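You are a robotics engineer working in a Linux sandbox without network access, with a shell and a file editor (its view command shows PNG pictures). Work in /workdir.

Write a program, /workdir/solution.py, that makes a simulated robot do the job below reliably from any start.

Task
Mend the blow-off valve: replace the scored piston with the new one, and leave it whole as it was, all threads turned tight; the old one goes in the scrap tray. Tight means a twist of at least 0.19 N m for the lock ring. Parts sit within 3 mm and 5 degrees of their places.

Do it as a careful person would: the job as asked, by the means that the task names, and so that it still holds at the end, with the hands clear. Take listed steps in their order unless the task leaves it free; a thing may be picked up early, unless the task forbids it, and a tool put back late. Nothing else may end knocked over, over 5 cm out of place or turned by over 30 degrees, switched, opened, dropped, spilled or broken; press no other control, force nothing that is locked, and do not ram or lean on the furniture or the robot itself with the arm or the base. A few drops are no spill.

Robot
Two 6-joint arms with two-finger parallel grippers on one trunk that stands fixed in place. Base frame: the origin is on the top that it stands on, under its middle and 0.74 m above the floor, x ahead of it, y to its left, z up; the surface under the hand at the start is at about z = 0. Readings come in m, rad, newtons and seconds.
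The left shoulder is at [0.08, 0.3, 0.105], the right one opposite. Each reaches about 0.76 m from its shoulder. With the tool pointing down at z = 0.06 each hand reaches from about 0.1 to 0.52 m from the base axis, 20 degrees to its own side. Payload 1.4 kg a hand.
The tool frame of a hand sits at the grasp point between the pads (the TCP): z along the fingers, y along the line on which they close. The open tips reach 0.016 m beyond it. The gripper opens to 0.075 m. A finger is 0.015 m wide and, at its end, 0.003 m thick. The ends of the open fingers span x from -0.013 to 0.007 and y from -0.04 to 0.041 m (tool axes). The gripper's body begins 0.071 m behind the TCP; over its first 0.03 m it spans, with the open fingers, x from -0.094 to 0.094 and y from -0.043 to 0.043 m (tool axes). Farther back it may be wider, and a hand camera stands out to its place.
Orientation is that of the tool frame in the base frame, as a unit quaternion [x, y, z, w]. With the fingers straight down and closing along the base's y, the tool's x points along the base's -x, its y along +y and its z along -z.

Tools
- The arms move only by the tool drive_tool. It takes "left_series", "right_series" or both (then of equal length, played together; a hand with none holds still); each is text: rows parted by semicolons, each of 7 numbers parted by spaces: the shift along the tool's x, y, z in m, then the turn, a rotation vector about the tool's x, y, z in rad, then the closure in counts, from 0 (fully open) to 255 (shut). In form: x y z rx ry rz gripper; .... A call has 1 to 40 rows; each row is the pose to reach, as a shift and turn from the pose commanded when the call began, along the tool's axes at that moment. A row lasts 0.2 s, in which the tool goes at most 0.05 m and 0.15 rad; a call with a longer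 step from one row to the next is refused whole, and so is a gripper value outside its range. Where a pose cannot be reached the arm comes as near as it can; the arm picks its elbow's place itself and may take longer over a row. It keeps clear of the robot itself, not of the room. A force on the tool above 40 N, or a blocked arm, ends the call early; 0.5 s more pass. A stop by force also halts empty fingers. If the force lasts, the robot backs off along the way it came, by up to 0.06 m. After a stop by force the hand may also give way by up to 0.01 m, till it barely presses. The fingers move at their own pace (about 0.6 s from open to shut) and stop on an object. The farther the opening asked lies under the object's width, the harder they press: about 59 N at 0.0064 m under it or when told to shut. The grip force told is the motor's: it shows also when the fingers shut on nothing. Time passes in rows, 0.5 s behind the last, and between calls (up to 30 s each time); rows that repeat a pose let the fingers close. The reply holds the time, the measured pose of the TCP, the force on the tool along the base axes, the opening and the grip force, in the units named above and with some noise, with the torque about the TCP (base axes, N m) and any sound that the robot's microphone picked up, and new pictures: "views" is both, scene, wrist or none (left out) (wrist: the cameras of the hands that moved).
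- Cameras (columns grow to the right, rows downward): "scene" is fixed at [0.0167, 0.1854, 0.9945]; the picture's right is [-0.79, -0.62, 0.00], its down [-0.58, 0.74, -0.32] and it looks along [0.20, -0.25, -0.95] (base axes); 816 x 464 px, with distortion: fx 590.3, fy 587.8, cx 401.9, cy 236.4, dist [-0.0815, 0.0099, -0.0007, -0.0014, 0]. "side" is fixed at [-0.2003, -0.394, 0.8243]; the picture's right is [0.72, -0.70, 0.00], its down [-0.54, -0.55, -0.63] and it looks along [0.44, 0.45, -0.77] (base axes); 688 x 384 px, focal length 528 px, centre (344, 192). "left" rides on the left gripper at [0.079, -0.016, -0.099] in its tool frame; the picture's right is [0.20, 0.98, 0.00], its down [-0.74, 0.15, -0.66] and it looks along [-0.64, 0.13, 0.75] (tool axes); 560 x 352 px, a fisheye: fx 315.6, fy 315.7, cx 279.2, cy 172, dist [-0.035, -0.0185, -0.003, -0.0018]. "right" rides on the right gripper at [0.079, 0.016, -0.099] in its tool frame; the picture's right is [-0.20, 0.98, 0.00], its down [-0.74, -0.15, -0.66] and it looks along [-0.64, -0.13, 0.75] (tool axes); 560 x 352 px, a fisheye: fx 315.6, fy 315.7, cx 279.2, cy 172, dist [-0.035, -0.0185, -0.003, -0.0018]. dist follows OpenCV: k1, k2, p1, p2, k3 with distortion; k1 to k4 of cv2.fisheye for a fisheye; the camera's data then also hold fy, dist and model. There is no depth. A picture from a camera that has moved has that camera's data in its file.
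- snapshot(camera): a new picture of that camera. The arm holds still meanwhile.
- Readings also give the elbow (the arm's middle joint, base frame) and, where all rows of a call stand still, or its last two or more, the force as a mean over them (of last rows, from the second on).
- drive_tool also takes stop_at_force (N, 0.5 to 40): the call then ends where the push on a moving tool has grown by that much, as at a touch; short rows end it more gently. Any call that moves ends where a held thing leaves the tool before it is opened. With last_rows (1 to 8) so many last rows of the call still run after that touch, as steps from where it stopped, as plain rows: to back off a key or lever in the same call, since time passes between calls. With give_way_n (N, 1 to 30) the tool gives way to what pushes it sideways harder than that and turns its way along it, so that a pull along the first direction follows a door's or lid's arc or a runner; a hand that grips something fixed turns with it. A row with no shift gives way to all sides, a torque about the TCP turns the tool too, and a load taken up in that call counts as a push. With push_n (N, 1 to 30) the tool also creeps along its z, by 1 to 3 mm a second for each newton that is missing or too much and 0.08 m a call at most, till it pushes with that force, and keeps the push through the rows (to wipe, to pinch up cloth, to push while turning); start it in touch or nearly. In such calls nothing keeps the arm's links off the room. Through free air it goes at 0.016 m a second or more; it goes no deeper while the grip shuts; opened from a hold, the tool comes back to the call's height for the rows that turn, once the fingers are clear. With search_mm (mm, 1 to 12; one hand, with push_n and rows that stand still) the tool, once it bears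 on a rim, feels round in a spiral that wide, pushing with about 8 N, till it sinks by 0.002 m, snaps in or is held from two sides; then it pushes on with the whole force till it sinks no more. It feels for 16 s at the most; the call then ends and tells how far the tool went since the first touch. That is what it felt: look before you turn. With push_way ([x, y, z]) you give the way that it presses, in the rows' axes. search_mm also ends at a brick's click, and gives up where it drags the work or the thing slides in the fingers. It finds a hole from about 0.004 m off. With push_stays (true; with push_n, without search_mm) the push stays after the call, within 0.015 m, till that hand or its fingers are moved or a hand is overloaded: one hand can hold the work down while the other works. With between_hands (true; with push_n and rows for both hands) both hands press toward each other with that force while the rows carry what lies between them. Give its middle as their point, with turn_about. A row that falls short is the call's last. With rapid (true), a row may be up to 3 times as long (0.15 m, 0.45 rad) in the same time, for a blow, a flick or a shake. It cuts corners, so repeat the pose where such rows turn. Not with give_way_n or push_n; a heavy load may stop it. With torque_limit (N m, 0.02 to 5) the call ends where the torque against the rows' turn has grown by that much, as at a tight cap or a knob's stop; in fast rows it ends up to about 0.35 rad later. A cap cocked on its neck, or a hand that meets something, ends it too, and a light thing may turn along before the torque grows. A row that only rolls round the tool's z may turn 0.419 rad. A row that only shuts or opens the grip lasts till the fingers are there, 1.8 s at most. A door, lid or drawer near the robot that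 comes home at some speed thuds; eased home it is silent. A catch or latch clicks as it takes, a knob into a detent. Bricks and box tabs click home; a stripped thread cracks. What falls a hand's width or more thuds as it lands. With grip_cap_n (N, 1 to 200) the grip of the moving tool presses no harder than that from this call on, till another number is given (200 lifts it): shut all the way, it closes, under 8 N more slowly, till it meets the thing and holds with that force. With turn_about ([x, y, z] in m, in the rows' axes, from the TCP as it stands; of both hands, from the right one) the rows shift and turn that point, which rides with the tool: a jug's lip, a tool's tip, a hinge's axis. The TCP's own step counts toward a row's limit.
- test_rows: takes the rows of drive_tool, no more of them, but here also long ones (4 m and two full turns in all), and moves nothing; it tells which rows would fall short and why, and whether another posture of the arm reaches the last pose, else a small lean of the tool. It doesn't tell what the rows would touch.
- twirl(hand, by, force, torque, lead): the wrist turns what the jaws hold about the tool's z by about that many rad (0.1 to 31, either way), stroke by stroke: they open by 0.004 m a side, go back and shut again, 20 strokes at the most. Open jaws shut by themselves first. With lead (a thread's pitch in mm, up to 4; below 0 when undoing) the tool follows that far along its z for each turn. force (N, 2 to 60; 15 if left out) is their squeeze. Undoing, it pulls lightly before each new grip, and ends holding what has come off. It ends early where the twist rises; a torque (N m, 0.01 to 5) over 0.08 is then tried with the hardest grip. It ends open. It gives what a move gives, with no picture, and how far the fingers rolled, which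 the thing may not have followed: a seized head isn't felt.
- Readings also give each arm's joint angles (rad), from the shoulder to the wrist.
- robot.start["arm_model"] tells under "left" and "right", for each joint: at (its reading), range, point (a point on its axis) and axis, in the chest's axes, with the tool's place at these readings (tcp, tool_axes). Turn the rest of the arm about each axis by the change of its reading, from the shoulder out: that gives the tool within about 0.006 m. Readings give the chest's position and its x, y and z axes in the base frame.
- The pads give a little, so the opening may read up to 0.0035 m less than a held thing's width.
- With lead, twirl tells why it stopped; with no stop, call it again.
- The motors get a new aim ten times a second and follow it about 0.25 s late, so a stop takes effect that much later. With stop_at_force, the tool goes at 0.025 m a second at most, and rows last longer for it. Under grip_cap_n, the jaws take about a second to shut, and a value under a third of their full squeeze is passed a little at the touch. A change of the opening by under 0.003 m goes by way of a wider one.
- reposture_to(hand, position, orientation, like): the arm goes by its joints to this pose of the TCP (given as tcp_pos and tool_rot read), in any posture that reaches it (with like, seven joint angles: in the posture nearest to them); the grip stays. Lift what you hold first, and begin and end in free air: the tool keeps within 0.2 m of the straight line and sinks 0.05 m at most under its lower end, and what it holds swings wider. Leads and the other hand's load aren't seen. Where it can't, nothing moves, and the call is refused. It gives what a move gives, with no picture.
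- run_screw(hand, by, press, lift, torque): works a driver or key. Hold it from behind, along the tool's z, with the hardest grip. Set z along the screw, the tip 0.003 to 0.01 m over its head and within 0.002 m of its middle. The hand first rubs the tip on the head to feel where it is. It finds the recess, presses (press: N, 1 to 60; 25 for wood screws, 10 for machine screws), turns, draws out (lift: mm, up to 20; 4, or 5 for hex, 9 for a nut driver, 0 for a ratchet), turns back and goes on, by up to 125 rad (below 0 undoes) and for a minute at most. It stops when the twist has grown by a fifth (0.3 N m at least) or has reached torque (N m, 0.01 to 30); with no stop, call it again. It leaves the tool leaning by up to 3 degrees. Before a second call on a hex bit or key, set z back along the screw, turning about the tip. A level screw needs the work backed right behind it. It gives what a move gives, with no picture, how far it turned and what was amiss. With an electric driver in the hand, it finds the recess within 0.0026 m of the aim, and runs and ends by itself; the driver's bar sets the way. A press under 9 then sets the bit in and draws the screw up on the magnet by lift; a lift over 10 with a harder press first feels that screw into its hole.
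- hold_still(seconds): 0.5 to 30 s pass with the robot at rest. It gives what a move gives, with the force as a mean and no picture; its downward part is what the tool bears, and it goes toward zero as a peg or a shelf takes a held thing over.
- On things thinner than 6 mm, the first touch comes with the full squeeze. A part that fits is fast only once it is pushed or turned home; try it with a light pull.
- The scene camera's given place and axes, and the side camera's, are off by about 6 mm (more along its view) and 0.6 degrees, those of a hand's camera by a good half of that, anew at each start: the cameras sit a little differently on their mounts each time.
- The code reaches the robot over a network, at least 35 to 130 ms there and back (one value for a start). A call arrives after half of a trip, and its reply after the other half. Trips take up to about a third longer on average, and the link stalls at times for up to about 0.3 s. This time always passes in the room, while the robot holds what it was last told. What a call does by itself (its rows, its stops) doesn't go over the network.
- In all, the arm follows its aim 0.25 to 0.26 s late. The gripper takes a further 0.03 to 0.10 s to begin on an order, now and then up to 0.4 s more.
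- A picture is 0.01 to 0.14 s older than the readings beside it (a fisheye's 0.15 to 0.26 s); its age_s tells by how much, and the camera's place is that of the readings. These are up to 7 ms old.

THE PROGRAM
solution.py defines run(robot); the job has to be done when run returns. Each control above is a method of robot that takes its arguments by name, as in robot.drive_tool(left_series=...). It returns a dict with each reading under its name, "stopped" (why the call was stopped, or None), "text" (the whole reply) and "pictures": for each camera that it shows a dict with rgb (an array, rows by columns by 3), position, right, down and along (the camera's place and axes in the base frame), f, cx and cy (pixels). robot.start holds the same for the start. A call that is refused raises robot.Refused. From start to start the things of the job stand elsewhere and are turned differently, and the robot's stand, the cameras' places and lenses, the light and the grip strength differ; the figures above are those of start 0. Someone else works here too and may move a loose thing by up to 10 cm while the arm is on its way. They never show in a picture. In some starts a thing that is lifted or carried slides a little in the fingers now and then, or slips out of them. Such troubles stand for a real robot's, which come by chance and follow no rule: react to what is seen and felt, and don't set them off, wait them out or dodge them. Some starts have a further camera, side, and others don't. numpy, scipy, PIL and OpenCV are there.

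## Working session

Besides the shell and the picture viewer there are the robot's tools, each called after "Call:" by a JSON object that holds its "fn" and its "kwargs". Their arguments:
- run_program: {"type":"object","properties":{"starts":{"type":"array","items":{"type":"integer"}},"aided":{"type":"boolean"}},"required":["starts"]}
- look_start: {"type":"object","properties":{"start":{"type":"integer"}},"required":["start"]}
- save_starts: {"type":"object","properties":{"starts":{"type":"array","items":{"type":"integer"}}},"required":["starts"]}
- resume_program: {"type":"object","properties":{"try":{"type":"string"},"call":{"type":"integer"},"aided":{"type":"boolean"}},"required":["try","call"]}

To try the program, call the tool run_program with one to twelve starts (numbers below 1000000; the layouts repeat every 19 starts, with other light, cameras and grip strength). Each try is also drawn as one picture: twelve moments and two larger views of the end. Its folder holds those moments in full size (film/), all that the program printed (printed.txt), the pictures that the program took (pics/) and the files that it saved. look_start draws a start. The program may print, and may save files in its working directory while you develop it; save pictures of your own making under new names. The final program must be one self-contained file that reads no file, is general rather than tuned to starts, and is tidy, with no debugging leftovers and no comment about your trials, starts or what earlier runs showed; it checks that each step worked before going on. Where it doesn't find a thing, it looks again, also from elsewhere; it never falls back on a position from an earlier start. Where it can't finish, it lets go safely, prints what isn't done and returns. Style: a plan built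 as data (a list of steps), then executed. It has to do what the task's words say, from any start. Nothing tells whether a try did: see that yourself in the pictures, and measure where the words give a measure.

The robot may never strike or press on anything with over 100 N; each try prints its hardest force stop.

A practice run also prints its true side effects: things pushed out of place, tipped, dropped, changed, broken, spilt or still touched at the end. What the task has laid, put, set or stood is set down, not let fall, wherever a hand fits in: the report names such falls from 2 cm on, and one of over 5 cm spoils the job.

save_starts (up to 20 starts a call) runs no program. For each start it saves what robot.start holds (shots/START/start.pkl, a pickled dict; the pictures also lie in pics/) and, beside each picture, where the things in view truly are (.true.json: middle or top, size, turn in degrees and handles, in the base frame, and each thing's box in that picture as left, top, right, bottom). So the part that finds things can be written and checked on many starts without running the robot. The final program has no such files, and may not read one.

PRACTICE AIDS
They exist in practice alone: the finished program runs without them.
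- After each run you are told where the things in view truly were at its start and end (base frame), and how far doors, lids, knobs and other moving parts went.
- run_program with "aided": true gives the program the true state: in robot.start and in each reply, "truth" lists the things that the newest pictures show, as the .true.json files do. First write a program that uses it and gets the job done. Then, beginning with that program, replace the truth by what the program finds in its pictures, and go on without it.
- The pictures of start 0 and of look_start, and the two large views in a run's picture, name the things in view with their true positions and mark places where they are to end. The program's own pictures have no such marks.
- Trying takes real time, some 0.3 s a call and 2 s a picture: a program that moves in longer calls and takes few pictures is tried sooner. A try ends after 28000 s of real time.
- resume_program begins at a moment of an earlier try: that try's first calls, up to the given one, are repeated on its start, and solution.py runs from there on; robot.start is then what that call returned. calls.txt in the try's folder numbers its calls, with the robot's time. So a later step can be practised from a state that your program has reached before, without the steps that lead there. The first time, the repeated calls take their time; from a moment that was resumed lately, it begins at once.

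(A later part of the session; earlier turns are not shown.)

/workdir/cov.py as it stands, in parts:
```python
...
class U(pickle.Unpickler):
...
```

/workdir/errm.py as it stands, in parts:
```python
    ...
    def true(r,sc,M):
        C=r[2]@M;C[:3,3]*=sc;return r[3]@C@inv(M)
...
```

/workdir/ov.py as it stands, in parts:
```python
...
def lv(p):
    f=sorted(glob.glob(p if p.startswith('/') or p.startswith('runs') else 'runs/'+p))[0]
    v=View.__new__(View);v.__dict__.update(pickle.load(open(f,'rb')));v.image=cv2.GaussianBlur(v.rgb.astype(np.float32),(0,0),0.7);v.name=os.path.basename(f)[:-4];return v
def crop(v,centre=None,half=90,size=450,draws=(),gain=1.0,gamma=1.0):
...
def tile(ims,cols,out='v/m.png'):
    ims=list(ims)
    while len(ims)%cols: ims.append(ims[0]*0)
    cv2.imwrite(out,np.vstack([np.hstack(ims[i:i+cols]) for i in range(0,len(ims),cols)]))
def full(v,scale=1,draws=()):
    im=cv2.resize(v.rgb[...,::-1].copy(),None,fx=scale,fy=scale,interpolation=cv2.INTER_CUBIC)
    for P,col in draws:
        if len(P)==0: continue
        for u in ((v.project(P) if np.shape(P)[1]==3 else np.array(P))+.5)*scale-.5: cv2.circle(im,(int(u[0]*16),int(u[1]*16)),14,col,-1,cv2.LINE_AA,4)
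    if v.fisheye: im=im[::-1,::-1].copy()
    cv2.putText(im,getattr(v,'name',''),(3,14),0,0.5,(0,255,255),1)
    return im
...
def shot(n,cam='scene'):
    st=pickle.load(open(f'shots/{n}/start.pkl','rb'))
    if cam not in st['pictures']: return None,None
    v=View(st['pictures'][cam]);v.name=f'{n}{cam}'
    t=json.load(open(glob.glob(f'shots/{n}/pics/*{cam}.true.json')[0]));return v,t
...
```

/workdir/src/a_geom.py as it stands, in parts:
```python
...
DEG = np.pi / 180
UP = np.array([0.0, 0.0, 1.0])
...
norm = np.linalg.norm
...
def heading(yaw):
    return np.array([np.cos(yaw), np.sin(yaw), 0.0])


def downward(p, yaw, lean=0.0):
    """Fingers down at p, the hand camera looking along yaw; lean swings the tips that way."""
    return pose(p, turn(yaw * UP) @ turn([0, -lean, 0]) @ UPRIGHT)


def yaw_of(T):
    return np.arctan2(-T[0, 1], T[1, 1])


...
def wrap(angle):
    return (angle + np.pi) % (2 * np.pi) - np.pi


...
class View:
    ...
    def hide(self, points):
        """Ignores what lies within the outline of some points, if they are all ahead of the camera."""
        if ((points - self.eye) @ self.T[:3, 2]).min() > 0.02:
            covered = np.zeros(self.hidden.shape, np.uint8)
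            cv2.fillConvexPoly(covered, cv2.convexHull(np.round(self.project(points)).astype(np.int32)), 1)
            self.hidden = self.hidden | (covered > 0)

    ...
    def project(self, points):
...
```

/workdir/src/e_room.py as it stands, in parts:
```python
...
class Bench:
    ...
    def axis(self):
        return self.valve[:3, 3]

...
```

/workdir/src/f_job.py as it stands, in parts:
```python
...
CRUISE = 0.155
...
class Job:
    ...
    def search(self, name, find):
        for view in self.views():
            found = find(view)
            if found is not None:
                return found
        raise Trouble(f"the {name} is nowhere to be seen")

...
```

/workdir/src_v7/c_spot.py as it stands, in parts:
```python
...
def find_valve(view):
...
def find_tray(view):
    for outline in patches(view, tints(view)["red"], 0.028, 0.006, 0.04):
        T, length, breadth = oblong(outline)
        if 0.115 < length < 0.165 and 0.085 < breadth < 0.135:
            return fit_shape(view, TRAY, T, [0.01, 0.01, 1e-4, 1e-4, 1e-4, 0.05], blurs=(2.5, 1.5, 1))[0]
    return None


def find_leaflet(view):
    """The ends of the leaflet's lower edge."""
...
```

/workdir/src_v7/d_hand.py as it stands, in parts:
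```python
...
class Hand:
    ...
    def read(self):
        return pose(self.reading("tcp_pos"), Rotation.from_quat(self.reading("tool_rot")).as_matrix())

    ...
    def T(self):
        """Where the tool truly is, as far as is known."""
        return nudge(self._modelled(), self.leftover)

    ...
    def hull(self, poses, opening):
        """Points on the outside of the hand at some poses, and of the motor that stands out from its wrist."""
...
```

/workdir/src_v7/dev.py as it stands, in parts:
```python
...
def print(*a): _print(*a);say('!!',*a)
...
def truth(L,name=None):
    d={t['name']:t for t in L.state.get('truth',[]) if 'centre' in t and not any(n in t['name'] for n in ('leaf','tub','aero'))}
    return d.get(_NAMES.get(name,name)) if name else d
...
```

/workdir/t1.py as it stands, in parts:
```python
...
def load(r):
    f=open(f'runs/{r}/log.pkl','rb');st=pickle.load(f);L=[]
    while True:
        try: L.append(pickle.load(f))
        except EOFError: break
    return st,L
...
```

```bash
cd /workdir; cat /tmp/bash_jobs.1000/d41aba12d413/rc 2>&1; ps aux | grep q12 | head -3; wc -l q12_?.txt; cat q12_?.txt | cut -d'|' -f2 | sort | uniq -c; cat q12_?.txt | grep -v '| ok ok' | cut -c1-150; diff -r src src_v7
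```

```text
0
agent    10076  0.0  0.0   4320  2604 ?        S    06:56   0:00 grep q12
   98 q12_0.txt
   89 q12_1.txt
  187 total
     15  FALSE FALSE 
     10  FALSE ok 
      4  FALSE tilt 
      3  none FALSE 
     28  none none 
     12  none ok 
      4  none tilt 
     98  ok ok 
     13  tilt tilt 
027_start2002/views/0084_scene.pkl lock ring | tilt tilt | (array([0.16, 0.08, 0.01]), 180) [ 0.15  0.08 -0.  ]
027_start2002/views/0101_scene.pkl lock ring | tilt tilt | (array([0.16, 0.08, 0.01]), 180) [ 0.15  0.08 -0.  ]
027_start2002/views/0118_scene.pkl lock ring | tilt tilt | (array([0.16, 0.08, 0.01]), 180) [ 0.15  0.08 -0.  ]
027_start2002/views/0135_scene.pkl lock ring | tilt tilt | (array([0.14, 0.08, 0.01]), 180) [ 0.14  0.08 -0.  ]
027_start2009/views/0085_side.pkl lock ring | tilt tilt | (array([ 0.11, -0.05,  0.01]), 0) [ 0.1  -0.03 -0.  ]
027_start2009/views/0105_side.pkl lock ring | tilt tilt | (array([ 0.1 , -0.05,  0.01]), 0) [ 0.1  -0.03 -0.  ]
027_start2009/views/0162_side.pkl lock ring | tilt tilt | (array([ 0.1 , -0.05,  0.01]), 0) [ 0.1  -0.03 -0.  ]
028_start2011/views/0086_scene.pkl lock ring | FALSE ok | (array([ 0.24, -0.04,  0.03]), 90) 
028_start2011/views/0158_scene.pkl scored piston | none tilt | (array([ 0.31, -0.14,  0.02]), 90) [ 0.31 -0.15  0.  ]
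028_start2011/views/0159_side.pkl scored piston | none ok | (array([ 0.31, -0.14,  0.02]), 90) 
028_start2011/views/0160_scene.pkl scored piston | none tilt | (array([ 0.31, -0.14,  0.02]), 90) [ 0.3  -0.15  0.  ]
028_start2011/views/0573_scene.pkl lock ring | FALSE ok | (array([ 0.25, -0.03,  0.02]), 166) 
028_start2011/views/0578_scene.pkl lock ring | FALSE tilt | (array([ 0.25, -0.03,  0.02]), 166) [ 0.24 -0.03 -0.  ]
028_start2011/views/0579_side.pkl lock ring | none tilt | (array([ 0.25, -0.03,  0.02]), 166) [ 0.25 -0.03  0.  ]
028_start2011/views/0580_scene.pkl lock ring | FALSE ok | (array([ 0.25, -0.03,  0.02]), 166) 
028_start2011/views/0590_scene.pkl lock ring | FALSE ok | (array([ 0.25, -0.03,  0.02]), 166) 
028_start2011/views/0591_side.pkl lock ring | none ok | (array([ 0.25, -0.03,  0.02]), 166) 
028_start2011/views/0592_scene.pkl lock ring | FALSE ok | (array([ 0.25, -0.03,  0.02]), 166) 
028_start2011/views/0602_scene.pkl lock ring | FALSE ok | (array([ 0.25, -0.03,  0.02]), 166) 
028_start2011/views/0603_side.pkl lock ring | none tilt | (array([ 0.25, -0.03,  0.02]), 166) [ 0.25 -0.03  0.  ]
028_start2011/views/0604_scene.pkl lock ring | FALSE tilt | (array([ 0.25, -0.03,  0.02]), 166) [ 0.24 -0.03 -0.  ]
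028_start2011/views/0617_scene.pkl lock ring | FALSE tilt | (array([ 0.25, -0.03,  0.02]), 166) [ 0.24 -0.03 -0.  ]
028_start2011/views/0618_side.pkl lock ring | none ok | (array([ 0.25, -0.03,  0.02]), 166) 
028_start2011/views/0619_scene.pkl lock ring | FALSE tilt | (array([ 0.25, -0.03,  0.02]), 166) [ 0.24 -0.03 -0.  ]
028_start2013/views/0126_scene.pkl spring seat | tilt tilt | (array([0.34, 0.07, 0.01]), 180) [ 0.35  0.06 -0.  ]
028_start2015/views/0165_scene.pkl scored piston | FALSE FALSE | (array([ 0.21, -0.03,  0.02]), 90) [ 0.22  0.01 -0.  ]
028_start2015/views/0174_scene.pkl scored piston | FALSE FALSE | (array([ 0.21, -0.03,  0.02]), 90) [ 0.22  0.01 -0.  ]
028_start2015/views/0183_scene.pkl scored piston | FALSE FALSE | (array([ 0.21, -0.03,  0.02]), 90) [ 0.22  0.01 -0.  ]
028_start2015/views/0216_scene.pkl scored piston | FALSE FALSE | (array([ 0.21, -0.03,  0.02]), 90) [ 0.22  0.01 -0.  ]
028_start2019/views/0567_scene.pkl spring seat | none none | (array([0.19, 0.02, 0.01]), 180) 
028_start2019/views/0568_side.pkl spring seat | none none | (array([0.19, 0.02, 0.01]), 180) 
028_start2019/views/0569_scene.pkl spring seat | none none | (array([0.19, 0.02, 0.01]), 180) 
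028_start2019/views/0790_scene.pkl lock ring | tilt tilt | (array([0.23, 0.29, 0.01]), 180) [ 0.23  0.28 -0.  ]
028_start2021/views/0153_scene.pkl scored piston | none ok | (array([0.37, 0.04, 0.02]), 90) 
028_start2021/views/0154_side.pkl scored piston | none ok | (array([0.37, 0.04, 0.02]), 90) 
028_start2021/views/0155_scene.pkl scored piston | FALSE ok | (array([0.37, 0.04, 0.02]), 90) 
028_start2021/views/0174_scene.pkl scored piston | FALSE ok | (array([0.37, 0.04, 0.02]), 90) 
028_start2021/views/0181_scene.pkl scored piston | none ok | (array([0.37, 0.04, 0.02]), 90) 
028_start2021/views/0182_side.pkl scored piston | none ok | (array([0.37, 0.04, 0.02]), 90) 
028_start2021/views/0183_scene.pkl scored piston | none ok | (array([0.37, 0.04, 0.02]), 90) 
028_start2021/views/0196_scene.pkl scored piston | FALSE ok | (array([0.37, 0.04, 0.02]), 90) 
028_start2021/views/0197_side.pkl scored piston | none ok | (array([0.37, 0.04, 0.02]), 90) 
028_start2021/views/0198_scene.pkl scored piston | FALSE ok | (array([0.37, 0.04, 0.02]), 90) 
028_start2021/views/0205_scene.pkl scored piston | none ok | (array([0.37, 0.04, 0.02]), 90) 
028_start2021/views/0206_side.pkl scored piston | none ok | (array([0.37, 0.04, 0.02]), 90) 
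028_start2021/views/0207_scene.pkl scored piston | none ok | (array([0.37, 0.04, 0.02]), 90) 
027_start2003/views/0088_scene.pkl lock ring | none none | (array([-1.88,  0.23, -0.71]), 90) 
027_start2003/views/0089_side.pkl lock ring | FALSE FALSE | None [ 0.22  0.03 -0.  ]
027_start2003/views/0110_scene.pkl lock ring | none none | None 
027_start2003/views/0111_side.pkl lock ring | FALSE FALSE | None [ 0.01  0.75 -0.  ]
027_start2003/views/0129_scene.pkl lock ring | none none | None 
027_start2003/views/0130_side.pkl lock ring | FALSE FALSE | None [0.03 0.2  0.  ]
027_start2003/views/0147_scene.pkl lock ring | none none | None 
027_start2003/views/0148_side.pkl lock ring | FALSE FALSE | None [0.03 0.2  0.  ]
027_start2003/views/0168_scene.pkl lock ring | none none | None 
027_start2003/views/0169_side.pkl lock ring | FALSE FALSE | None [0.03 0.2  0.  ]
027_start2010/views/0084_scene.pkl lock ring | none FALSE | (array([ 0.69,  1.39, -0.71]), 90) [ 0.16  0.68 -0.  ]
027_start2010/views/0085_side.pkl lock ring | none FALSE | None [ 0.35 -0.61  0.  ]
028_start2014/views/0462_scene.pkl spring seat | tilt tilt | (array([ 0.34, -0.04,  0.01]), 180) [ 0.34 -0.03 -0.  ]
028_start2014/views/0640_scene.pkl dome | none FALSE | (array([ 0.11, -0.11,  0.02]), 96) [ 0.09  0.52 -0.  ]
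028_start2016/views/0097_scene.pkl dome | none none | (array([-0.03, -0.08,  0.02]), 96) 
028_start2016/views/0098_side.pkl dome | FALSE FALSE | (array([-0.03, -0.08,  0.02]), 96) [ 0.57  0.53 -0.  ]
028_start2016/views/0185_scene.pkl new piston | tilt tilt | (array([0.21, 0.04, 0.04]), 0) [ 0.2   0.04 -0.  ]
028_start2016/views/0341_scene.pkl spring seat | tilt tilt | (array([ 0.14, -0.07,  0.01]), 0) [ 0.13 -0.07 -0.  ]
028_start2016/views/0403_scene.pkl dome | none none | (array([-0.03, -0.08,  0.02]), 96) 
028_start2016/views/0404_side.pkl dome | FALSE FALSE | (array([-0.03, -0.08,  0.02]), 96) [0.57 0.53 0.  ]
028_start2016/views/0409_scene.pkl dome | none none | (array([-0.03, -0.08,  0.02]), 96) 
028_start2016/views/0410_side.pkl dome | FALSE FALSE | (array([-0.03, -0.08,  0.02]), 96) [0.57 0.53 0.  ]
028_start2016/views/0418_scene.pkl dome | none none | (array([-0.03, -0.08,  0.02]), 96) 
028_start2016/views/0419_side.pkl dome | FALSE FALSE | (array([-0.03, -0.08,  0.02]), 96) [0.57 0.53 0.  ]
028_start2016/views/0424_scene.pkl dome | none none | (array([-0.03, -0.08,  0.02]), 96) 
028_start2016/views/0425_side.pkl dome | FALSE FALSE | (array([-0.03, -0.08,  0.02]), 96) [0.56 0.54 0.  ]
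028_start2016/views/0426_scene.pkl dome | none none | (array([-0.03, -0.08,  0.02]), 96) 
028_start2016/views/0438_scene.pkl dome | none none | (array([-0.03, -0.08,  0.02]), 96) 
028_start2016/views/0439_side.pkl dome | FALSE FALSE | (array([-0.03, -0.08,  0.02]), 96) [ 0.56  0.54 -0.  ]
028_start2016/views/0440_scene.pkl dome | none none | (array([-0.03, -0.08,  0.02]), 96) 
028_start2018/views/0138_scene.pkl spring | none none | (array([0.22, 0.13, 0.01]), 90) 
028_start2018/views/0139_side.pkl spring | none none | (array([0.22, 0.13, 0.01]), 90) 
028_start2018/views/0140_scene.pkl spring | none none | (array([0.22, 0.13, 0.01]), 90) 
028_start2018/views/0295_scene.pkl spring | none none | (array([-0.41,  0.08, -0.73]), 90) 
028_start2018/views/0296_side.pkl spring | none none | (array([-0.41,  0.08, -0.73]), 90) 
028_start2018/views/0297_scene.pkl spring | none none | (array([-0.41,  0.08, -0.73]), 90) 
028_start2018/views/0321_scene.pkl spring | none none | None 
028_start2018/views/0322_side.pkl spring | none none | None 
028_start2018/views/0323_scene.pkl spring | none none | None 
028_start2018/views/0347_scene.pkl spring | none none | None 
028_start2018/views/0348_side.pkl spring | none none | None 
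028_start2018/views/0349_scene.pkl spring | none none | None 
028_start2022/views/0329_scene.pkl spring seat | tilt tilt | (array([0.37, 0.25, 0.01]), 180) [ 0.36  0.25 -0.  ]
diff -r src/a_geom.py src_v7/a_geom.py
99c99
<     """A picture with its camera; `hidden` marks the pixels that are to be ignored."""
---
>     """A picture with its camera; `hidden` marks the pixels that the fingers cover."""
139,145d138
< 
<     def hide(self, points):
<         """Ignores what lies within the outline of some points, if they are all ahead of the camera."""
<         if ((points - self.eye) @ self.T[:3, 2]).min() > 0.02:
<             covered = np.zeros(self.hidden.shape, np.uint8)
<             cv2.fillConvexPoly(covered, cv2.convexHull(np.round(self.project(points)).astype(np.int32)), 1)
<             self.hidden = self.hidden | (covered > 0)
diff -r src/c_parts.py src_v7/c_parts.py
63c63
< SEAT = Part("spring seat", "red", [Turned([(6.7, 0, 48), (8, 3, 0), (13.7, 3.1, 40), (13.7, 14.5, 40)])],
---
> SEAT = Part("spring seat", "red", [Turned([(8, 0, 24), (8, 3, 0), (13.7, 3.1, 40), (13.7, 14.5, 40)])],
diff -r src/e_room.py src_v7/e_room.py
49,54d48
<     def seek(self, view, part):
<         """Where a picture shows a part on the table, or None. A dark one would merge with the valve's plate."""
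<         if part.tint == "dark":
<             view.hide(carry(self.valve, [[x, y, z] for x in (-0.051, 0.051) for y in (-0.066, 0.066) for z in (0, 0.01)]))
<         return find_part(view, part, lambda point: self.may_rest(part, point), self.bodies())
< 
diff -r src/f_job.py src_v7/f_job.py
160,163c160
<                 view = self.link.picture(camera)
<                 for hand in self.hands:
<                     view.hide(hand.hull([hand.T], hand.width))
<                 yield view
---
>                 yield self.link.picture(camera)
190c187
<         bench.loose[part] = self.search(part.name, lambda view: bench.seek(view, part))
---
>         bench.loose[part] = self.search(part.name, lambda view: find_part(view, part, lambda p: bench.may_rest(part, p), bench.bodies()))
```

```bash
cd /workdir; cat > q13.py <<'E'
from ov import *
import cov,re
ims=[]
for f,p in ('027_start2010/views/0084_scene.pkl',[.16,.68,0]),('027_start2010/views/0085_side.pkl',[.35,-.61,0]),('028_start2014/views/0640_scene.pkl',[.09,.52,0]),('028_start2015/views/0165_scene.pkl',[.22,0,0]),('027_start2003/views/0089_side.pkl',[.22,.03,0]),('028_start2019/views/0567_scene.pkl',[.19,.02,0]),('028_start2018/views/0138_scene.pkl',[.22,.13,0]),('027_start2003/views/0111_side.pkl',[.01,.75,0]):
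    d='runs/'+f.split('/')[0];n=int(os.path.basename(f)[:4]);kept=sorted(int(x) for x in re.findall(r'kept (\d+)',open(d+'/out.txt').read()))
    job,step=cov.U(open(f'{d}/state_{max(k for k in kept if k<n)}.pkl','rb')).load()
    v=lv(f)
    for h in job.hands: v.hide(h.hull([downward(h.base+0.24*heading(1.2*h.side)+CRUISE*UP,1.2*h.side)],0.05))
    v.rgb=v.rgb.copy();v.rgb[...,2][v.hidden]=200
    ims.append(crop(v,np.array(p),80,380,[(np.array([p],float),(0,255,255))]))
tile(ims,4)
E
python3 q13.py
```

```text
(no output)
```

View /workdir/v/m.png

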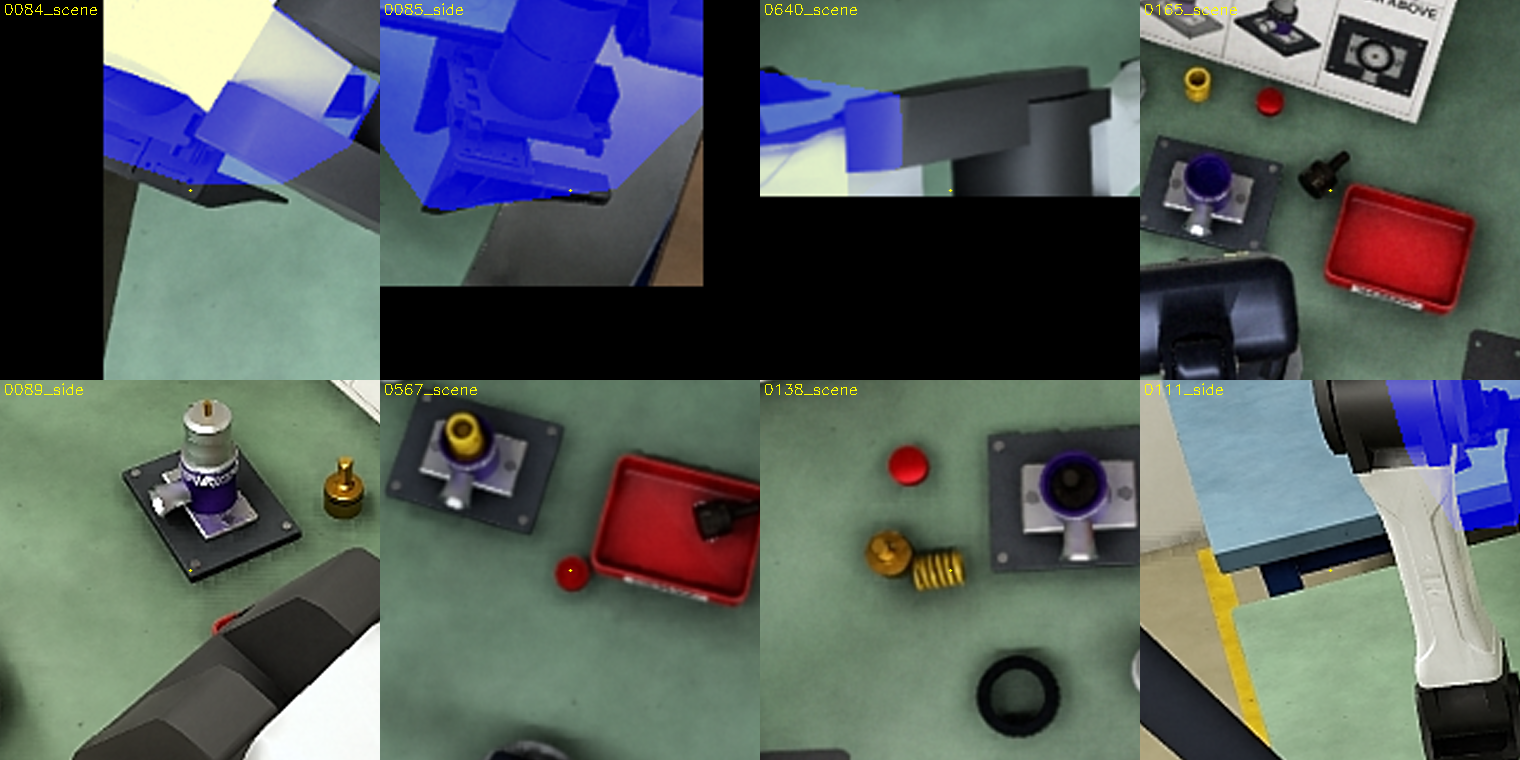

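```bash
cd /workdir; sed -n '1,45p' runs/028_start2015/out.txt | cut -c1-200; ls runs/028_start2015/views | head -8; cat > q14.py <<'E'
from ov import *
import cov,re
for d in sorted(glob.glob('runs/02[1678]_*')):
    try: kept=sorted(int(x) for x in re.findall(r'kept (\d+)',open(d+'/out.txt').read()))
    except: continue
    if len(kept)<2 or kept[0]: continue
    job,step=cov.U(open(f'{d}/state_{kept[1]}.pkl','rb')).load();b=job.bench
    fs=[f for f in sorted(glob.glob(d+'/views/*.pkl')) if int(os.path.basename(f)[:4])<=kept[1]]
    tr={}
    for f in fs: tr.update(pickle.load(open(f,'rb'))['truth'])
    g=lambda k:next((np.array(t['centre'])[:2] for n,t in tr.items() if k in n),np.full(2,np.nan))
    e=[(b.axis[:2]-g('dome'))*1e3,(b.tray[:2,3]-g('tray'))*1e3,(next(iter(b.loose.values()))[:2,3]-g('new'))*1e3]
    print(d[5:],[os.path.basename(f)[5:-4] for f in fs],*[x.round() for x in e],'| rel %.0f %.0f'%(norm(e[1]-e[0]),norm(e[2]-e[0])))
E
python3 q14.py
```

```text
kept 0 
== 0 survey new piston real 0 cpu 1
#1 3 t1 l [280.5 296.2 133.2] tilt [-0.3 -0.5] roll 1 F [1.7, -0.6, 0.7] Tz -0.03 w 75.0 0.1
-- park
#2 20 t6 l [146.1 523.7 155.1] tilt [ 0.  -0.3] roll -0 F [0.4, -0.7, -0.4] Tz 0.0 w 75.0 0.1
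#3 6 t8 r [ 282.4 -297.7  138.6] tilt [-1.9  0.2] roll -1 F [3.5, -0.1, 1.5] Tz -0.02 w 75.0 0.1
-- park
#4 20 t12 r [ 148.1 -524.7  155.3] tilt [-0.1 -0.1] roll -0 F [-0.2, -1.3, 1.0] Tz 0.0 w 75.0 0.1
-- park
      fit ? 0.87 [-1.8 -0.5 -0.   0.   0.  -0.3] at [167.2 -74.5  -0. ]
-- locate new piston
-- park
         try 0.83 merit 43 tilt 1 way -105
         try 0.57 merit 13 tilt 90 way -7
         try 0.60 merit 16 tilt 90 way 31
         try 0.59 merit 15 tilt 90 way 46
         try 0.58 merit 14 tilt 90 way 104
         try 0.56 merit 13 tilt 89 way 103
         try 0.60 merit 16 tilt 90 way -179
         try 0.57 merit 13 tilt 90 way -145
         try 0.59 merit 16 tilt 90 way -123
         try 0.58 merit 14 tilt 90 way -29
      found new piston (array([180.9, 238.9,  -0.1]), 'tilt 1 way -105')
      truth new piston [161 202  27] y36 t0
kept 7 
== end real 21 cpu 3
kept 7 
== 1 lay_aside lock ring real 21 cpu 3
-- take_off lock ring left
-- park
-- train
#8 1 t16 l [-19.3 436.1 155.1] tilt [ 0.  -0.3] roll -0 F [-0.2, -0.2, -0.9] Tz -0.04 w 75.0 0.0
#9 32 t23 l [-33.9  70.9 155. ] tilt [-0.1  0.1] roll -0 F [-0.1, -1.0, 0.6] Tz 0.0 w 75.0 0.1
mount True [  83.3  -16.3 -103.1]
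      fit valve 0.79 [  0.4 -41.4  11.   -5.4  -3.3   2.8] at 
#12 20 t28 l [-73.6  16.2 140.8] tilt [-0.1 -0.1] roll 69 F [-1.0, -0.5, 0.6] Tz -0.02 w 75.0 0.0
      fit valve 0.83 [ 1.  -3.7  1.  -0.6  0.   0. ] at 
#14 25 t34 l [ 31.3  67.8 140.1] tilt [0.1 0.3] roll -69 F [-2.2, 2.8, -2.8] Tz 0.05 w 75.0 0.2
      fit valve 0.82 [ 0.4  0.8 -1.   0.5  0.5 -0.3] at 
#16 16 t38 l [-21.6  45.  154.7] tilt [ 0.1 -0. ] roll -0 F [0.6, -1.1, 0.0] Tz -0.06 w 75.0 0.0
      fit valve 0.82 [-1.5  0.5  1.9  0.6  0.   0.1] at 
#18 17 t43 l [  1.5   1.2 147.2] tilt [-0.2 -0.1] roll -80 F [0.6, -1.0, 0.5] Tz -0.01 w 75.0 0.1
#19 1 t44 l [  1.6   1.1 147.2] tilt [-0.2 -0.1] roll -80 F [0.2, 0.1, -0.7] Tz -0.01 w 75.0 0.1
      fit valve 0.80 [ 0.5 -1.4 -0.9 -0.5  0.7 -0.3] at 
      fit lock ring 0.69 [-1.4  0.3 -0.6 -0.4 -1.6 -0. ] at [164.   87.9  51.4]
0005_scene.pkl
0006_side.pkl
0007_scene.pkl
0011_l_.pkl
0013_l_.pkl
0015_l_.pkl
0017_l_.pkl
0020_l_.pkl
021_start57 ['scene', 'scene'] [-4.  2.] [-5.  6.] [-4.  1.] | rel 3 1
021_start58 ['scene', 'scene'] [-3.  7.] [-3.  7.] [-3.  7.] | rel 1 0
021_start59 ['scene', 'scene'] [-7. 16.] [-5. 18.] [-8. 16.] | rel 3 1
021_start60 ['scene', 'scene'] [ 8. -2.] [11.  1.] [ 6. -3.] | rel 4 2
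021_start61 ['scene', 'scene'] [-4. -1.] [-3. -2.] [-5. -1.] | rel 0 2
021_start62 ['scene', 'scene'] [-7. -3.] [nan nan] [-5. -3.] | rel nan 2
021_start63 ['scene', 'scene'] [-5. -3.] [-7. -1.] [-4. -3.] | rel 3 1
021_start64 ['scene', 'scene'] [-9.  9.] [nan nan] [-8. 10.] | rel nan 0
021_start65 ['scene', 'scene'] [11. -6.] [nan nan] [12. -4.] | rel nan 3
021_start66 ['scene', 'scene'] [8. 0.] [11.  5.] [ 7. -1.] | rel 6 2
021_start67 ['scene', 'scene'] [-6.  1.] [nan nan] [-4.  0.] | rel nan 2
021_start68 ['scene', 'scene'] [-1.  8.] [nan nan] [2. 7.] | rel nan 3
026_start1005 ['scene', 'scene'] [-11.  13.] [nan nan] [-10.  12.] | rel nan 1
026_start2001 ['scene', 'scene'] [-9.  2.] [-7.  2.] [-9.  2.] | rel 2 0
026_start2004 ['scene', 'scene'] [1. 1.] [-2.  4.] [4. 1.] | rel 4 2
027_start2002 ['scene', 'scene'] [-2.  7.] [nan nan] [-1.  7.] | rel nan 1
027_start2003 ['scene', 'scene'] [9. 5.] [nan nan] [9. 6.] | rel nan 0
027_start2005 ['scene', 'scene'] [11. 13.] [nan nan] [12. 12.] | rel nan 2
027_start2006 ['scene', 'scene'] [ 5. 10.] [nan nan] [3. 9.] | rel nan 1
027_start2007 ['scene', 'scene'] [-2.  0.] [-4.  5.] [-3. -3.] | rel 5 3
027_start2008 ['scene', 'scene'] [-10.   8.] [nan nan] [-10.   9.] | rel nan 1
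027_start2009 ['scene', 'scene'] [14. -1.] [15.  0.] [14. -2.] | rel 1 1
027_start2010 ['scene', 'scene'] [-17.  -8.] [-20.  -7.] [-16.  -7.] | rel 2 2
028_start2011 ['scene', 'scene'] [-9. -1.] [-11.   2.] [-5. -3.] | rel 4 4
028_start2012 ['scene', 'scene'] [  5. -11.] [nan nan] [  5. -10.] | rel nan 1
028_start2013 ['scene', 'scene'] [11. -7.] [nan nan] [12. -6.] | rel nan 1
028_start2014 ['scene', 'scene'] [2. 5.] [ 4. 10.] [-1.  3.] | rel 6 4
028_start2015 ['scene', 'side', 'scene'] [0. 8.] [17. 36.] [20. 37.] | rel 33 35
028_start2016 ['scene', 'scene'] [-6.  3.] [-5.  5.] [-6.  2.] | rel 2 1
028_start2017 ['scene', 'scene'] [ 5. -7.] [ 5. -7.] [ 4. -6.] | rel 0 1
028_start2018 ['scene', 'scene'] [2. 4.] [4. 3.] [0. 5.] | rel 2 2
028_start2019 ['scene', 'scene'] [-6. -6.] [nan nan] [-5. -5.] | rel nan 1
028_start2020 ['scene', 'scene'] [3. 8.] [4. 6.] [3. 9.] | rel 2 1
028_start2021 ['scene', 'scene'] [  8. -18.] [nan nan] [  8. -19.] | rel nan 1
028_start2022 ['scene', 'scene'] [-6.  5.] [nan nan] [-7.  5.] | rel nan 2
```

```bash
cd /workdir; cat > q15.py <<'E'
from ov import *
ims=[]
for f in '028_start2015/views/0005*','028_start2015/views/0006*':
    v=lv(f);P=np.array([t['centre'] for t in v.truth.values()])
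    im=full(v,1,[]);
    for u in v.project(P): cv2.circle(im,(int(u[0]),int(u[1])),3,(255,255,0),-1)
    ims.append(cv2.resize(im,(816,464)));print(v.eye,v.T[:3,2])
tile(ims,2)
E
python3 q15.py; for f in runs/0{1[5-9],2}*/out.txt; do grep -A1 '^mount' $f | grep 'fit valve' | sed "s|^|$f|"; done | python3 -c "
import sys,re,numpy as np
R=[]
for l in sys.stdin:
    m=re.search(r'runs/(\S+)/out.txt\s+fit valve (\S+) \[(.*?)\]',l);x=np.array(m[3].split(),float);R.append((np.hypot(*x[:2]),m[1],m[2],x))
R.sort(key=lambda r:-r[0]);print(len(R),np.percentile([r[0] for r in R],[50,90,97]))
for r in R[:10]: print('%.0f'%r[0],*r[1:])
print([r for r in R if float(r[2])<0.6])
"
```

```text
[-0.29 -0.03  1.31] [ 0.34  0.08 -0.94]
[-0.59 -0.73  1.41] [ 0.47  0.45 -0.76]
97 [15.60160248 32.48471157 38.30201541]
43 018_start39 0.79 [  3.1 -42.4  11.9  -5.6  -3.2   3. ]
41 028_start2015 0.79 [  0.4 -41.4  11.   -5.4  -3.3   2.8]
41 016_start20 0.80 [  6.4 -40.1  11.2  -5.5  -3.1   2.6]
38 018_start23 0.82 [-34.5 -15.9  -1.4  -0.4   4.6   1.4]
38 016_start14 0.80 [  7.1 -36.9  -4.1  -4.6   2.6  -0.3]
35 021_start58 0.77 [ -1.4 -35.1  21.8  -5.7  -2.9   2.4]
34 016_start15 0.81 [ -9.1 -33.2   8.7  -5.7  -3.1  -0.5]
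34 016_start16 0.79 [-25.4 -22.7  -5.2  -1.5   3.9  -6.1]
33 018_start23 0.81 [-32.    7.4  -2.8   0.5   4.2   2.8]
33 025_start2009 0.78 [ -9.  -31.4  -4.5  -5.    2.9  -1. ]
[]
```

View /workdir/v/m.png

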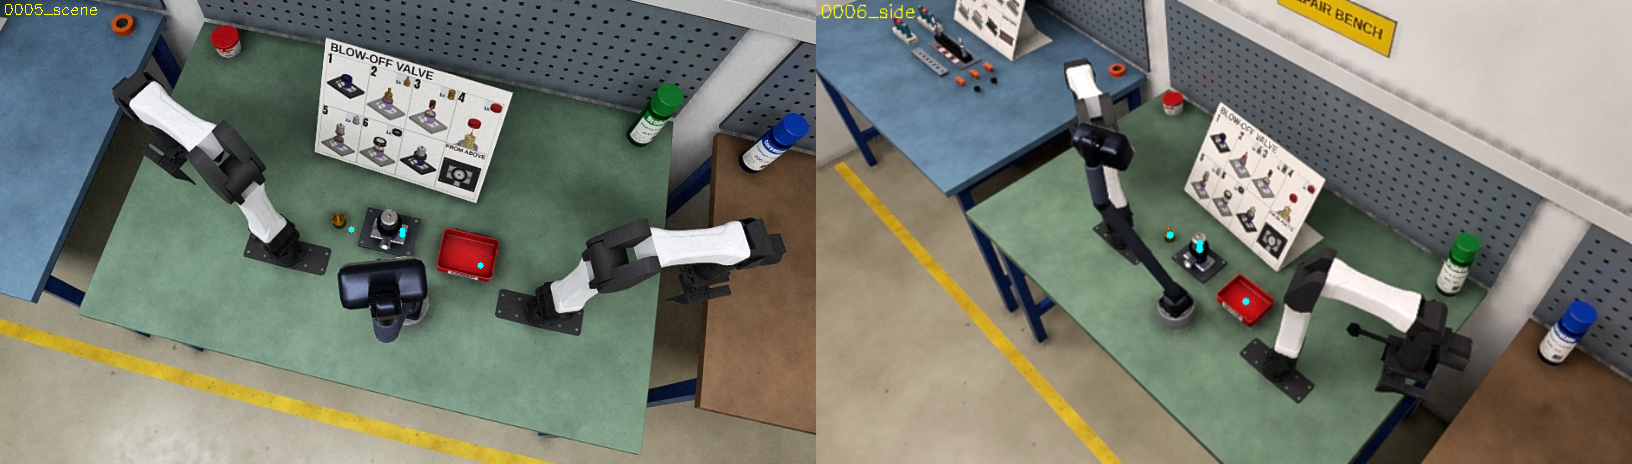

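Call:
{"fn": "save_starts", "kwargs": {"starts": [5000,5001,5002,5003,5004,5005,5006,5007,5008,5009,5010,5011,5012,5013,5014,5015,5016,5017,5018,5019]}}

```text
shots/5000: start.pkl, pics/000_scene.true.json, pics/000_right.true.json, pics/000_left.true.json, pics/000_side.true.json
shots/5001: start.pkl, pics/000_scene.true.json, pics/000_right.true.json, pics/000_left.true.json, pics/000_side.true.json
shots/5002: start.pkl, pics/000_scene.true.json, pics/000_right.true.json, pics/000_left.true.json, pics/000_side.true.json
shots/5003: start.pkl, pics/000_scene.true.json, pics/000_right.true.json, pics/000_left.true.json, pics/000_side.true.json
shots/5004: start.pkl, pics/000_scene.true.json, pics/000_right.true.json, pics/000_left.true.json, pics/000_side.true.json
shots/5005: start.pkl, pics/000_scene.true.json, pics/000_right.true.json, pics/000_left.true.json, pics/000_side.true.json
shots/5006: start.pkl, pics/000_scene.true.json, pics/000_right.true.json, pics/000_left.true.json, pics/000_side.true.json
shots/5007: start.pkl, pics/000_scene.true.json, pics/000_right.true.json, pics/000_left.true.json, pics/000_side.true.json
shots/5008: start.pkl, pics/000_scene.true.json, pics/000_right.true.json, pics/000_left.true.json, pics/000_side.true.json
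shots/5009: start.pkl, pics/000_scene.true.json, pics/000_right.true.json, pics/000_left.true.json, pics/000_side.true.json
shots/5010: start.pkl, pics/000_scene.true.json, pics/000_right.true.json, pics/000_left.true.json, pics/000_side.true.json
shots/5011: start.pkl, pics/000_scene.true.json, pics/000_right.true.json, pics/000_left.true.json, pics/000_side.true.json
shots/5012: start.pkl, pics/000_scene.true.json, pics/000_right.true.json, pics/000_left.true.json, pics/000_side.true.json
shots/5013: start.pkl, pics/000_scene.true.json, pics/000_right.true.json, pics/000_left.true.json, pics/000_side.true.json
shots/5014: start.pkl, pics/000_scene.true.json, pics/000_right.true.json, pics/000_left.true.json, pics/000_side.true.json
shots/5015: start.pkl, pics/000_scene.true.json, pics/000_right.true.json, pics/000_left.true.json, pics/000_side.true.json
shots/5016: start.pkl, pics/000_scene.true.json, pics/000_right.true.json, pics/000_left.true.json, pics/000_side.true.json
shots/5017: start.pkl, pics/000_scene.true.json, pics/000_right.true.json, pics/000_left.true.json, pics/000_side.true.json
shots/5018: start.pkl, pics/000_scene.true.json, pics/000_right.true.json, pics/000_left.true.json, pics/000_side.true.json
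shots/5019: start.pkl, pics/000_scene.true.json, pics/000_right.true.json, pics/000_left.true.json, pics/000_side.true.json
```

```bash
cd /workdir; ls shots | tr '\n' ' '; cat t_scene.py | head -40; python3 -c "
import json,glob
print(json.dumps(json.load(open(glob.glob('shots/1/pics/*scene.true.json')[0])))[:900])"
```

```text
0 1 10 11 12 13 14 15 16 17 18 2 3 4 5 5000 5001 5002 5003 5004 5005 5006 5007 5008 5009 5010 5011 5012 5013 5014 5015 5016 5017 5018 5019 6 7 8 9 exec(open('ov.py').read())
import time
ims=[]
for n in range(19):
  for cam in 'scene','side':
    v,t=shot(n,cam)
    if v is None: continue
    d={x['name']:x for x in shot(n)[1]['things']};t0=time.time()
    V=find_valve(v);T=find_tray(v);Lf=find_leaflet(v)
    print(n,cam,'%.1f'%(time.time()-t0),None if V is None else ((V[:2,3]-d['lock ring']['centre'][:2])*1e3,round(yaw_of(V)/DEG,1)),None if T is None else ((T[:2,3]-d['scrap tray']['centre'][:2])*1e3,round(yaw_of(T)/DEG)),None if Lf is None else np.array(Lf).ravel())
    if n in(0,2,3,9,10,13):
        m=tints(v);im=np.zeros(v.rgb.shape,np.uint8)
        for k,c in dict(mat=(0,120,0),grey=(130,130,130),white=(255,255,255),red=(0,0,255),yellow=(0,255,255),dark=(120,0,0)).items(): im[m[k]]=c
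        ims.append(cv2.resize(im,(544,310),interpolation=cv2.INTER_AREA))
tile(ims,3)
{"time_s": 0.0, "things": [{"name": "new piston", "centre": [0.161, 0.202, 0.027], "size": [0.032, 0.032, 0.054], "yaw": 36.0, "tilt": 0, "foot_top_z": [0.0, 0.054], "box": [265, 204, 286, 224]}, {"name": "valve dome", "centre": [0.165, 0.08, 0.088], "size": [0.045, 0.045, 0.063], "yaw": -90.0, "tilt": 0, "foot_top_z": [0.056, 0.119], "box": [329, 199, 353, 224]}, {"name": "lock ring", "centre": [0.165, 0.08, 0.062], "size": [0.058, 0.058, 0.02], "yaw": -90.0, "tilt": 0, "foot_top_z": [0.052, 0.072], "box": [324, 196, 360, 231]}, {"name": "scrap", "top": [0.15, -0.11, 0.004], "size": [0.124, 0.094], "yaw": -90.0}, {"name": "leaflet", "centre": [0.405, 0.095, 0.133], "size": [0.42, 0.193, 0.265], "yaw": -95.0, "tilt": 0, "foot_top_z": [0.0, 0.265], "box": [200, -10, 488, 155]}, {"name": "aerosol can", "centre": [0.58, -0.48, 0.098], "size": [0.064, 0.064, 0.195], "yaw": -76.0, "tilt": 0, 
```

Call:
{"fn": "save_starts", "kwargs": {"starts": [5020,5021,5022,5023,5024,5025,5026,5027,5028,5029,5030,5031,5032,5033,5034,5035,5036,5037,5038,5039]}}

```text
shots/5020: start.pkl, pics/000_scene.true.json, pics/000_right.true.json, pics/000_left.true.json, pics/000_side.true.json
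shots/5021: start.pkl, pics/000_scene.true.json, pics/000_right.true.json, pics/000_left.true.json, pics/000_side.true.json
shots/5022: start.pkl, pics/000_scene.true.json, pics/000_right.true.json, pics/000_left.true.json, pics/000_side.true.json
shots/5023: start.pkl, pics/000_scene.true.json, pics/000_right.true.json, pics/000_left.true.json, pics/000_side.true.json
shots/5024: start.pkl, pics/000_scene.true.json, pics/000_right.true.json, pics/000_left.true.json, pics/000_side.true.json
shots/5025: start.pkl, pics/000_scene.true.json, pics/000_right.true.json, pics/000_left.true.json, pics/000_side.true.json
shots/5026: start.pkl, pics/000_scene.true.json, pics/000_right.true.json, pics/000_left.true.json, pics/000_side.true.json
shots/5027: start.pkl, pics/000_scene.true.json, pics/000_right.true.json, pics/000_left.true.json, pics/000_side.true.json
shots/5028: start.pkl, pics/000_scene.true.json, pics/000_right.true.json, pics/000_left.true.json, pics/000_side.true.json
shots/5029: start.pkl, pics/000_scene.true.json, pics/000_right.true.json, pics/000_left.true.json, pics/000_side.true.json
shots/5030: start.pkl, pics/000_scene.true.json, pics/000_right.true.json, pics/000_left.true.json, pics/000_side.true.json
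shots/5031: start.pkl, pics/000_scene.true.json, pics/000_right.true.json, pics/000_left.true.json, pics/000_side.true.json
shots/5032: start.pkl, pics/000_scene.true.json, pics/000_right.true.json, pics/000_left.true.json, pics/000_side.true.json
shots/5033: start.pkl, pics/000_scene.true.json, pics/000_right.true.json, pics/000_left.true.json, pics/000_side.true.json
shots/5034: start.pkl, pics/000_scene.true.json, pics/000_right.true.json, pics/000_left.true.json, pics/000_side.true.json
shots/5035: start.pkl, pics/000_scene.true.json, pics/000_right.true.json, pics/000_left.true.json, pics/000_side.true.json
shots/5036: start.pkl, pics/000_scene.true.json, pics/000_right.true.json, pics/000_left.true.json, pics/000_side.true.json
shots/5037: start.pkl, pics/000_scene.true.json, pics/000_right.true.json, pics/000_left.true.json, pics/000_side.true.json
shots/5038: start.pkl, pics/000_scene.true.json, pics/000_right.true.json, pics/000_left.true.json, pics/000_side.true.json
shots/5039: start.pkl, pics/000_scene.true.json, pics/000_right.true.json, pics/000_left.true.json, pics/000_side.true.json
```

Call:
{"fn": "save_starts", "kwargs": {"starts": [5040,5041,5042,5043,5044,5045,5046,5047,5048,5049,5050,5051,5052,5053,5054,5055,5056,5074,5093,5112]}}

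```text
shots/5040: start.pkl, pics/000_scene.true.json, pics/000_right.true.json, pics/000_left.true.json, pics/000_side.true.json
shots/5041: start.pkl, pics/000_scene.true.json, pics/000_right.true.json, pics/000_left.true.json, pics/000_side.true.json
shots/5042: start.pkl, pics/000_scene.true.json, pics/000_right.true.json, pics/000_left.true.json, pics/000_side.true.json
shots/5043: start.pkl, pics/000_scene.true.json, pics/000_right.true.json, pics/000_left.true.json, pics/000_side.true.json
shots/5044: start.pkl, pics/000_scene.true.json, pics/000_right.true.json, pics/000_left.true.json, pics/000_side.true.json
shots/5045: start.pkl, pics/000_scene.true.json, pics/000_right.true.json, pics/000_left.true.json, pics/000_side.true.json
shots/5046: start.pkl, pics/000_scene.true.json, pics/000_right.true.json, pics/000_left.true.json, pics/000_side.true.json
shots/5047: start.pkl, pics/000_scene.true.json, pics/000_right.true.json, pics/000_left.true.json, pics/000_side.true.json
shots/5048: start.pkl, pics/000_scene.true.json, pics/000_right.true.json, pics/000_left.true.json, pics/000_side.true.json
shots/5049: start.pkl, pics/000_scene.true.json, pics/000_right.true.json, pics/000_left.true.json, pics/000_side.true.json
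shots/5050: start.pkl, pics/000_scene.true.json, pics/000_right.true.json, pics/000_left.true.json, pics/000_side.true.json
shots/5051: start.pkl, pics/000_scene.true.json, pics/000_right.true.json, pics/000_left.true.json, pics/000_side.true.json
shots/5052: start.pkl, pics/000_scene.true.json, pics/000_right.true.json, pics/000_left.true.json, pics/000_side.true.json
shots/5053: start.pkl, pics/000_scene.true.json, pics/000_right.true.json, pics/000_left.true.json, pics/000_side.true.json
shots/5054: start.pkl, pics/000_scene.true.json, pics/000_right.true.json, pics/000_left.true.json, pics/000_side.true.json
shots/5055: start.pkl, pics/000_scene.true.json, pics/000_right.true.json, pics/000_left.true.json, pics/000_side.true.json
shots/5056: start.pkl, pics/000_scene.true.json, pics/000_right.true.json, pics/000_left.true.json, pics/000_side.true.json
shots/5074: start.pkl, pics/000_scene.true.json, pics/000_right.true.json, pics/000_left.true.json, pics/000_side.true.json
shots/5093: start.pkl, pics/000_scene.true.json, pics/000_right.true.json, pics/000_left.true.json, pics/000_side.true.json
shots/5112: start.pkl, pics/000_scene.true.json, pics/000_right.true.json, pics/000_left.true.json, pics/000_side.true.json
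```

```bash
cd /workdir; cat > q16.py <<'E'
"survey on saved starts"
from ov import *
import time
from multiprocessing import Pool
def items():
    for n in sorted(int(x) for x in os.listdir('shots')):
        d={}
        for f in glob.glob(f'shots/{n}/pics/*.true.json'): d.update({x['name']:x for x in json.load(open(f))['things']})
        for cam in 'scene','side': yield n,cam,d
    for r in sorted(glob.glob('runs/02[1678]_*')):
        for f in sorted(glob.glob(r+'/views/000[56]_s*.pkl')): yield int(r.split('start')[1]),f,None
def get(n,cam,d):
    if d is None:
        v=lv(cam);v.hidden=v.hidden&False;d=json.load(open(glob.glob(f'shots/{5000+(n-5000)%19}/pics/*scene.true.json')[0]))
        return v,{x['name']:x for x in d['things']},os.path.basename(cam)[5:-4]+'*'
    return shot(n,cam)[0],d,cam
def one(a):
    cv2.setNumThreads(1);v,d,cam=get(*a)
    if v is None: return None
    t0=time.process_time();V=find_valve(v);dt=time.process_time()-t0;T=find_tray(v)
    g=lambda k:np.array(d[k]['centre'][:2]) if k in d else np.full(2,np.nan)
    return a[0],cam,None if V is None else (V[:2,3]-g('lock ring'))*1e3,None if V is None else wrap(2*(yaw_of(V)-d['lock ring']['yaw']*DEG))/2/DEG,None if T is None else (T[:2,3]-g('scrap tray'))*1e3,find_leaflet(v) is not None,dt
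if __name__=='__main__':
    with Pool(2) as p: R=[r for r in p.map(one,list(items()),4) if r]
    pickle.dump(R,open('q16.pkl','wb'))
    for cam in 'scene','side':
        S=[r for r in R if r[1].startswith(cam)];e=np.array([norm(r[2]) for r in S if r[2] is not None])
        print(cam,len(S),'err',np.percentile(e,[50,90,97,100]),'cpu',max(r[6] for r in S),'yaw',np.unique(np.round([r[3] for r in S if r[3] is not None])))
        print('  no valve',sorted((r[0]%19,r[0]) for r in S if r[2] is None))
        print('  no tray',sorted((r[0]%19,r[0]) for r in S if r[4] is None))
        print('  no leaflet',sorted((r[0]%19,r[0]) for r in S if not r[5]))
        print('  big',[(r[0]%19,r[0],r[2].round()) for r in S if r[2] is not None and norm(r[2])>25])
    print('layouts with side',sorted({r[0]%19 for r in R if r[1]=='side'}))
E
time python3 q16.py
```

```text
scene 148 err [ 8.38 16.48 18.84 19.79] cpu 2.2754929430000033 yaw [-90. -89.  89.  90.]
  no valve [(1, 2015)]
  no tray []
  no leaflet []
  big []
side 80 err [  6.97  14.93  19.49 632.37] cpu 1.561376616000004 yaw [-90. -89.  -8.  89.  90.]
  no valve [(1, 5074), (2, 5018), (3, 3), (3, 5000), (3, 5019), (4, 5001), (8, 5005), (8, 5024), (12, 5009), (12, 5028), (16, 16), (16, 5013), (16, 5051), (17, 17), (17, 5014), (18, 5015)]
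  no tray [(0, 0), (0, 5035), (0, 5054), (2, 2), (2, 5018), (3, 5000), (3, 5038), (4, 5001), (4, 5039), (6, 6), (6, 5003), (6, 5022), (6, 5041), (7, 7), (7, 5004), (8, 8), (10, 10), (10, 5026), (11, 11), (11, 5008), (11, 5046), (12, 12), (12, 5028), (12, 5047), (13, 13), (13, 5010), (13, 5029), (16, 5032), (17, 17), (17, 5014), (17, 5052)]
  no leaflet [(0, 0), (0, 5035), (1, 1), (1, 5017), (1, 5093), (2, 5018), (2, 5037), (2, 5056), (3, 3), (3, 5019), (3, 5038), (4, 4), (4, 5020), (5, 5), (5, 5002), (5, 5040), (6, 6), (6, 5003), (6, 5041), (7, 7), (8, 5024), (10, 5045), (11, 5008), (12, 5009), (15, 5012), (15, 5050), (16, 5032), (17, 5052), (18, 18), (18, 5015)]
  big [(3, 5038, array([299., 557.]))]
layouts with side [0, 1, 2, 3, 4, 5, 6, 7, 8, 9, 10, 11, 12, 13, 14, 15, 16, 17, 18]
real	2m5.206s
user	3m44.769s
sys	0m16.126s
```

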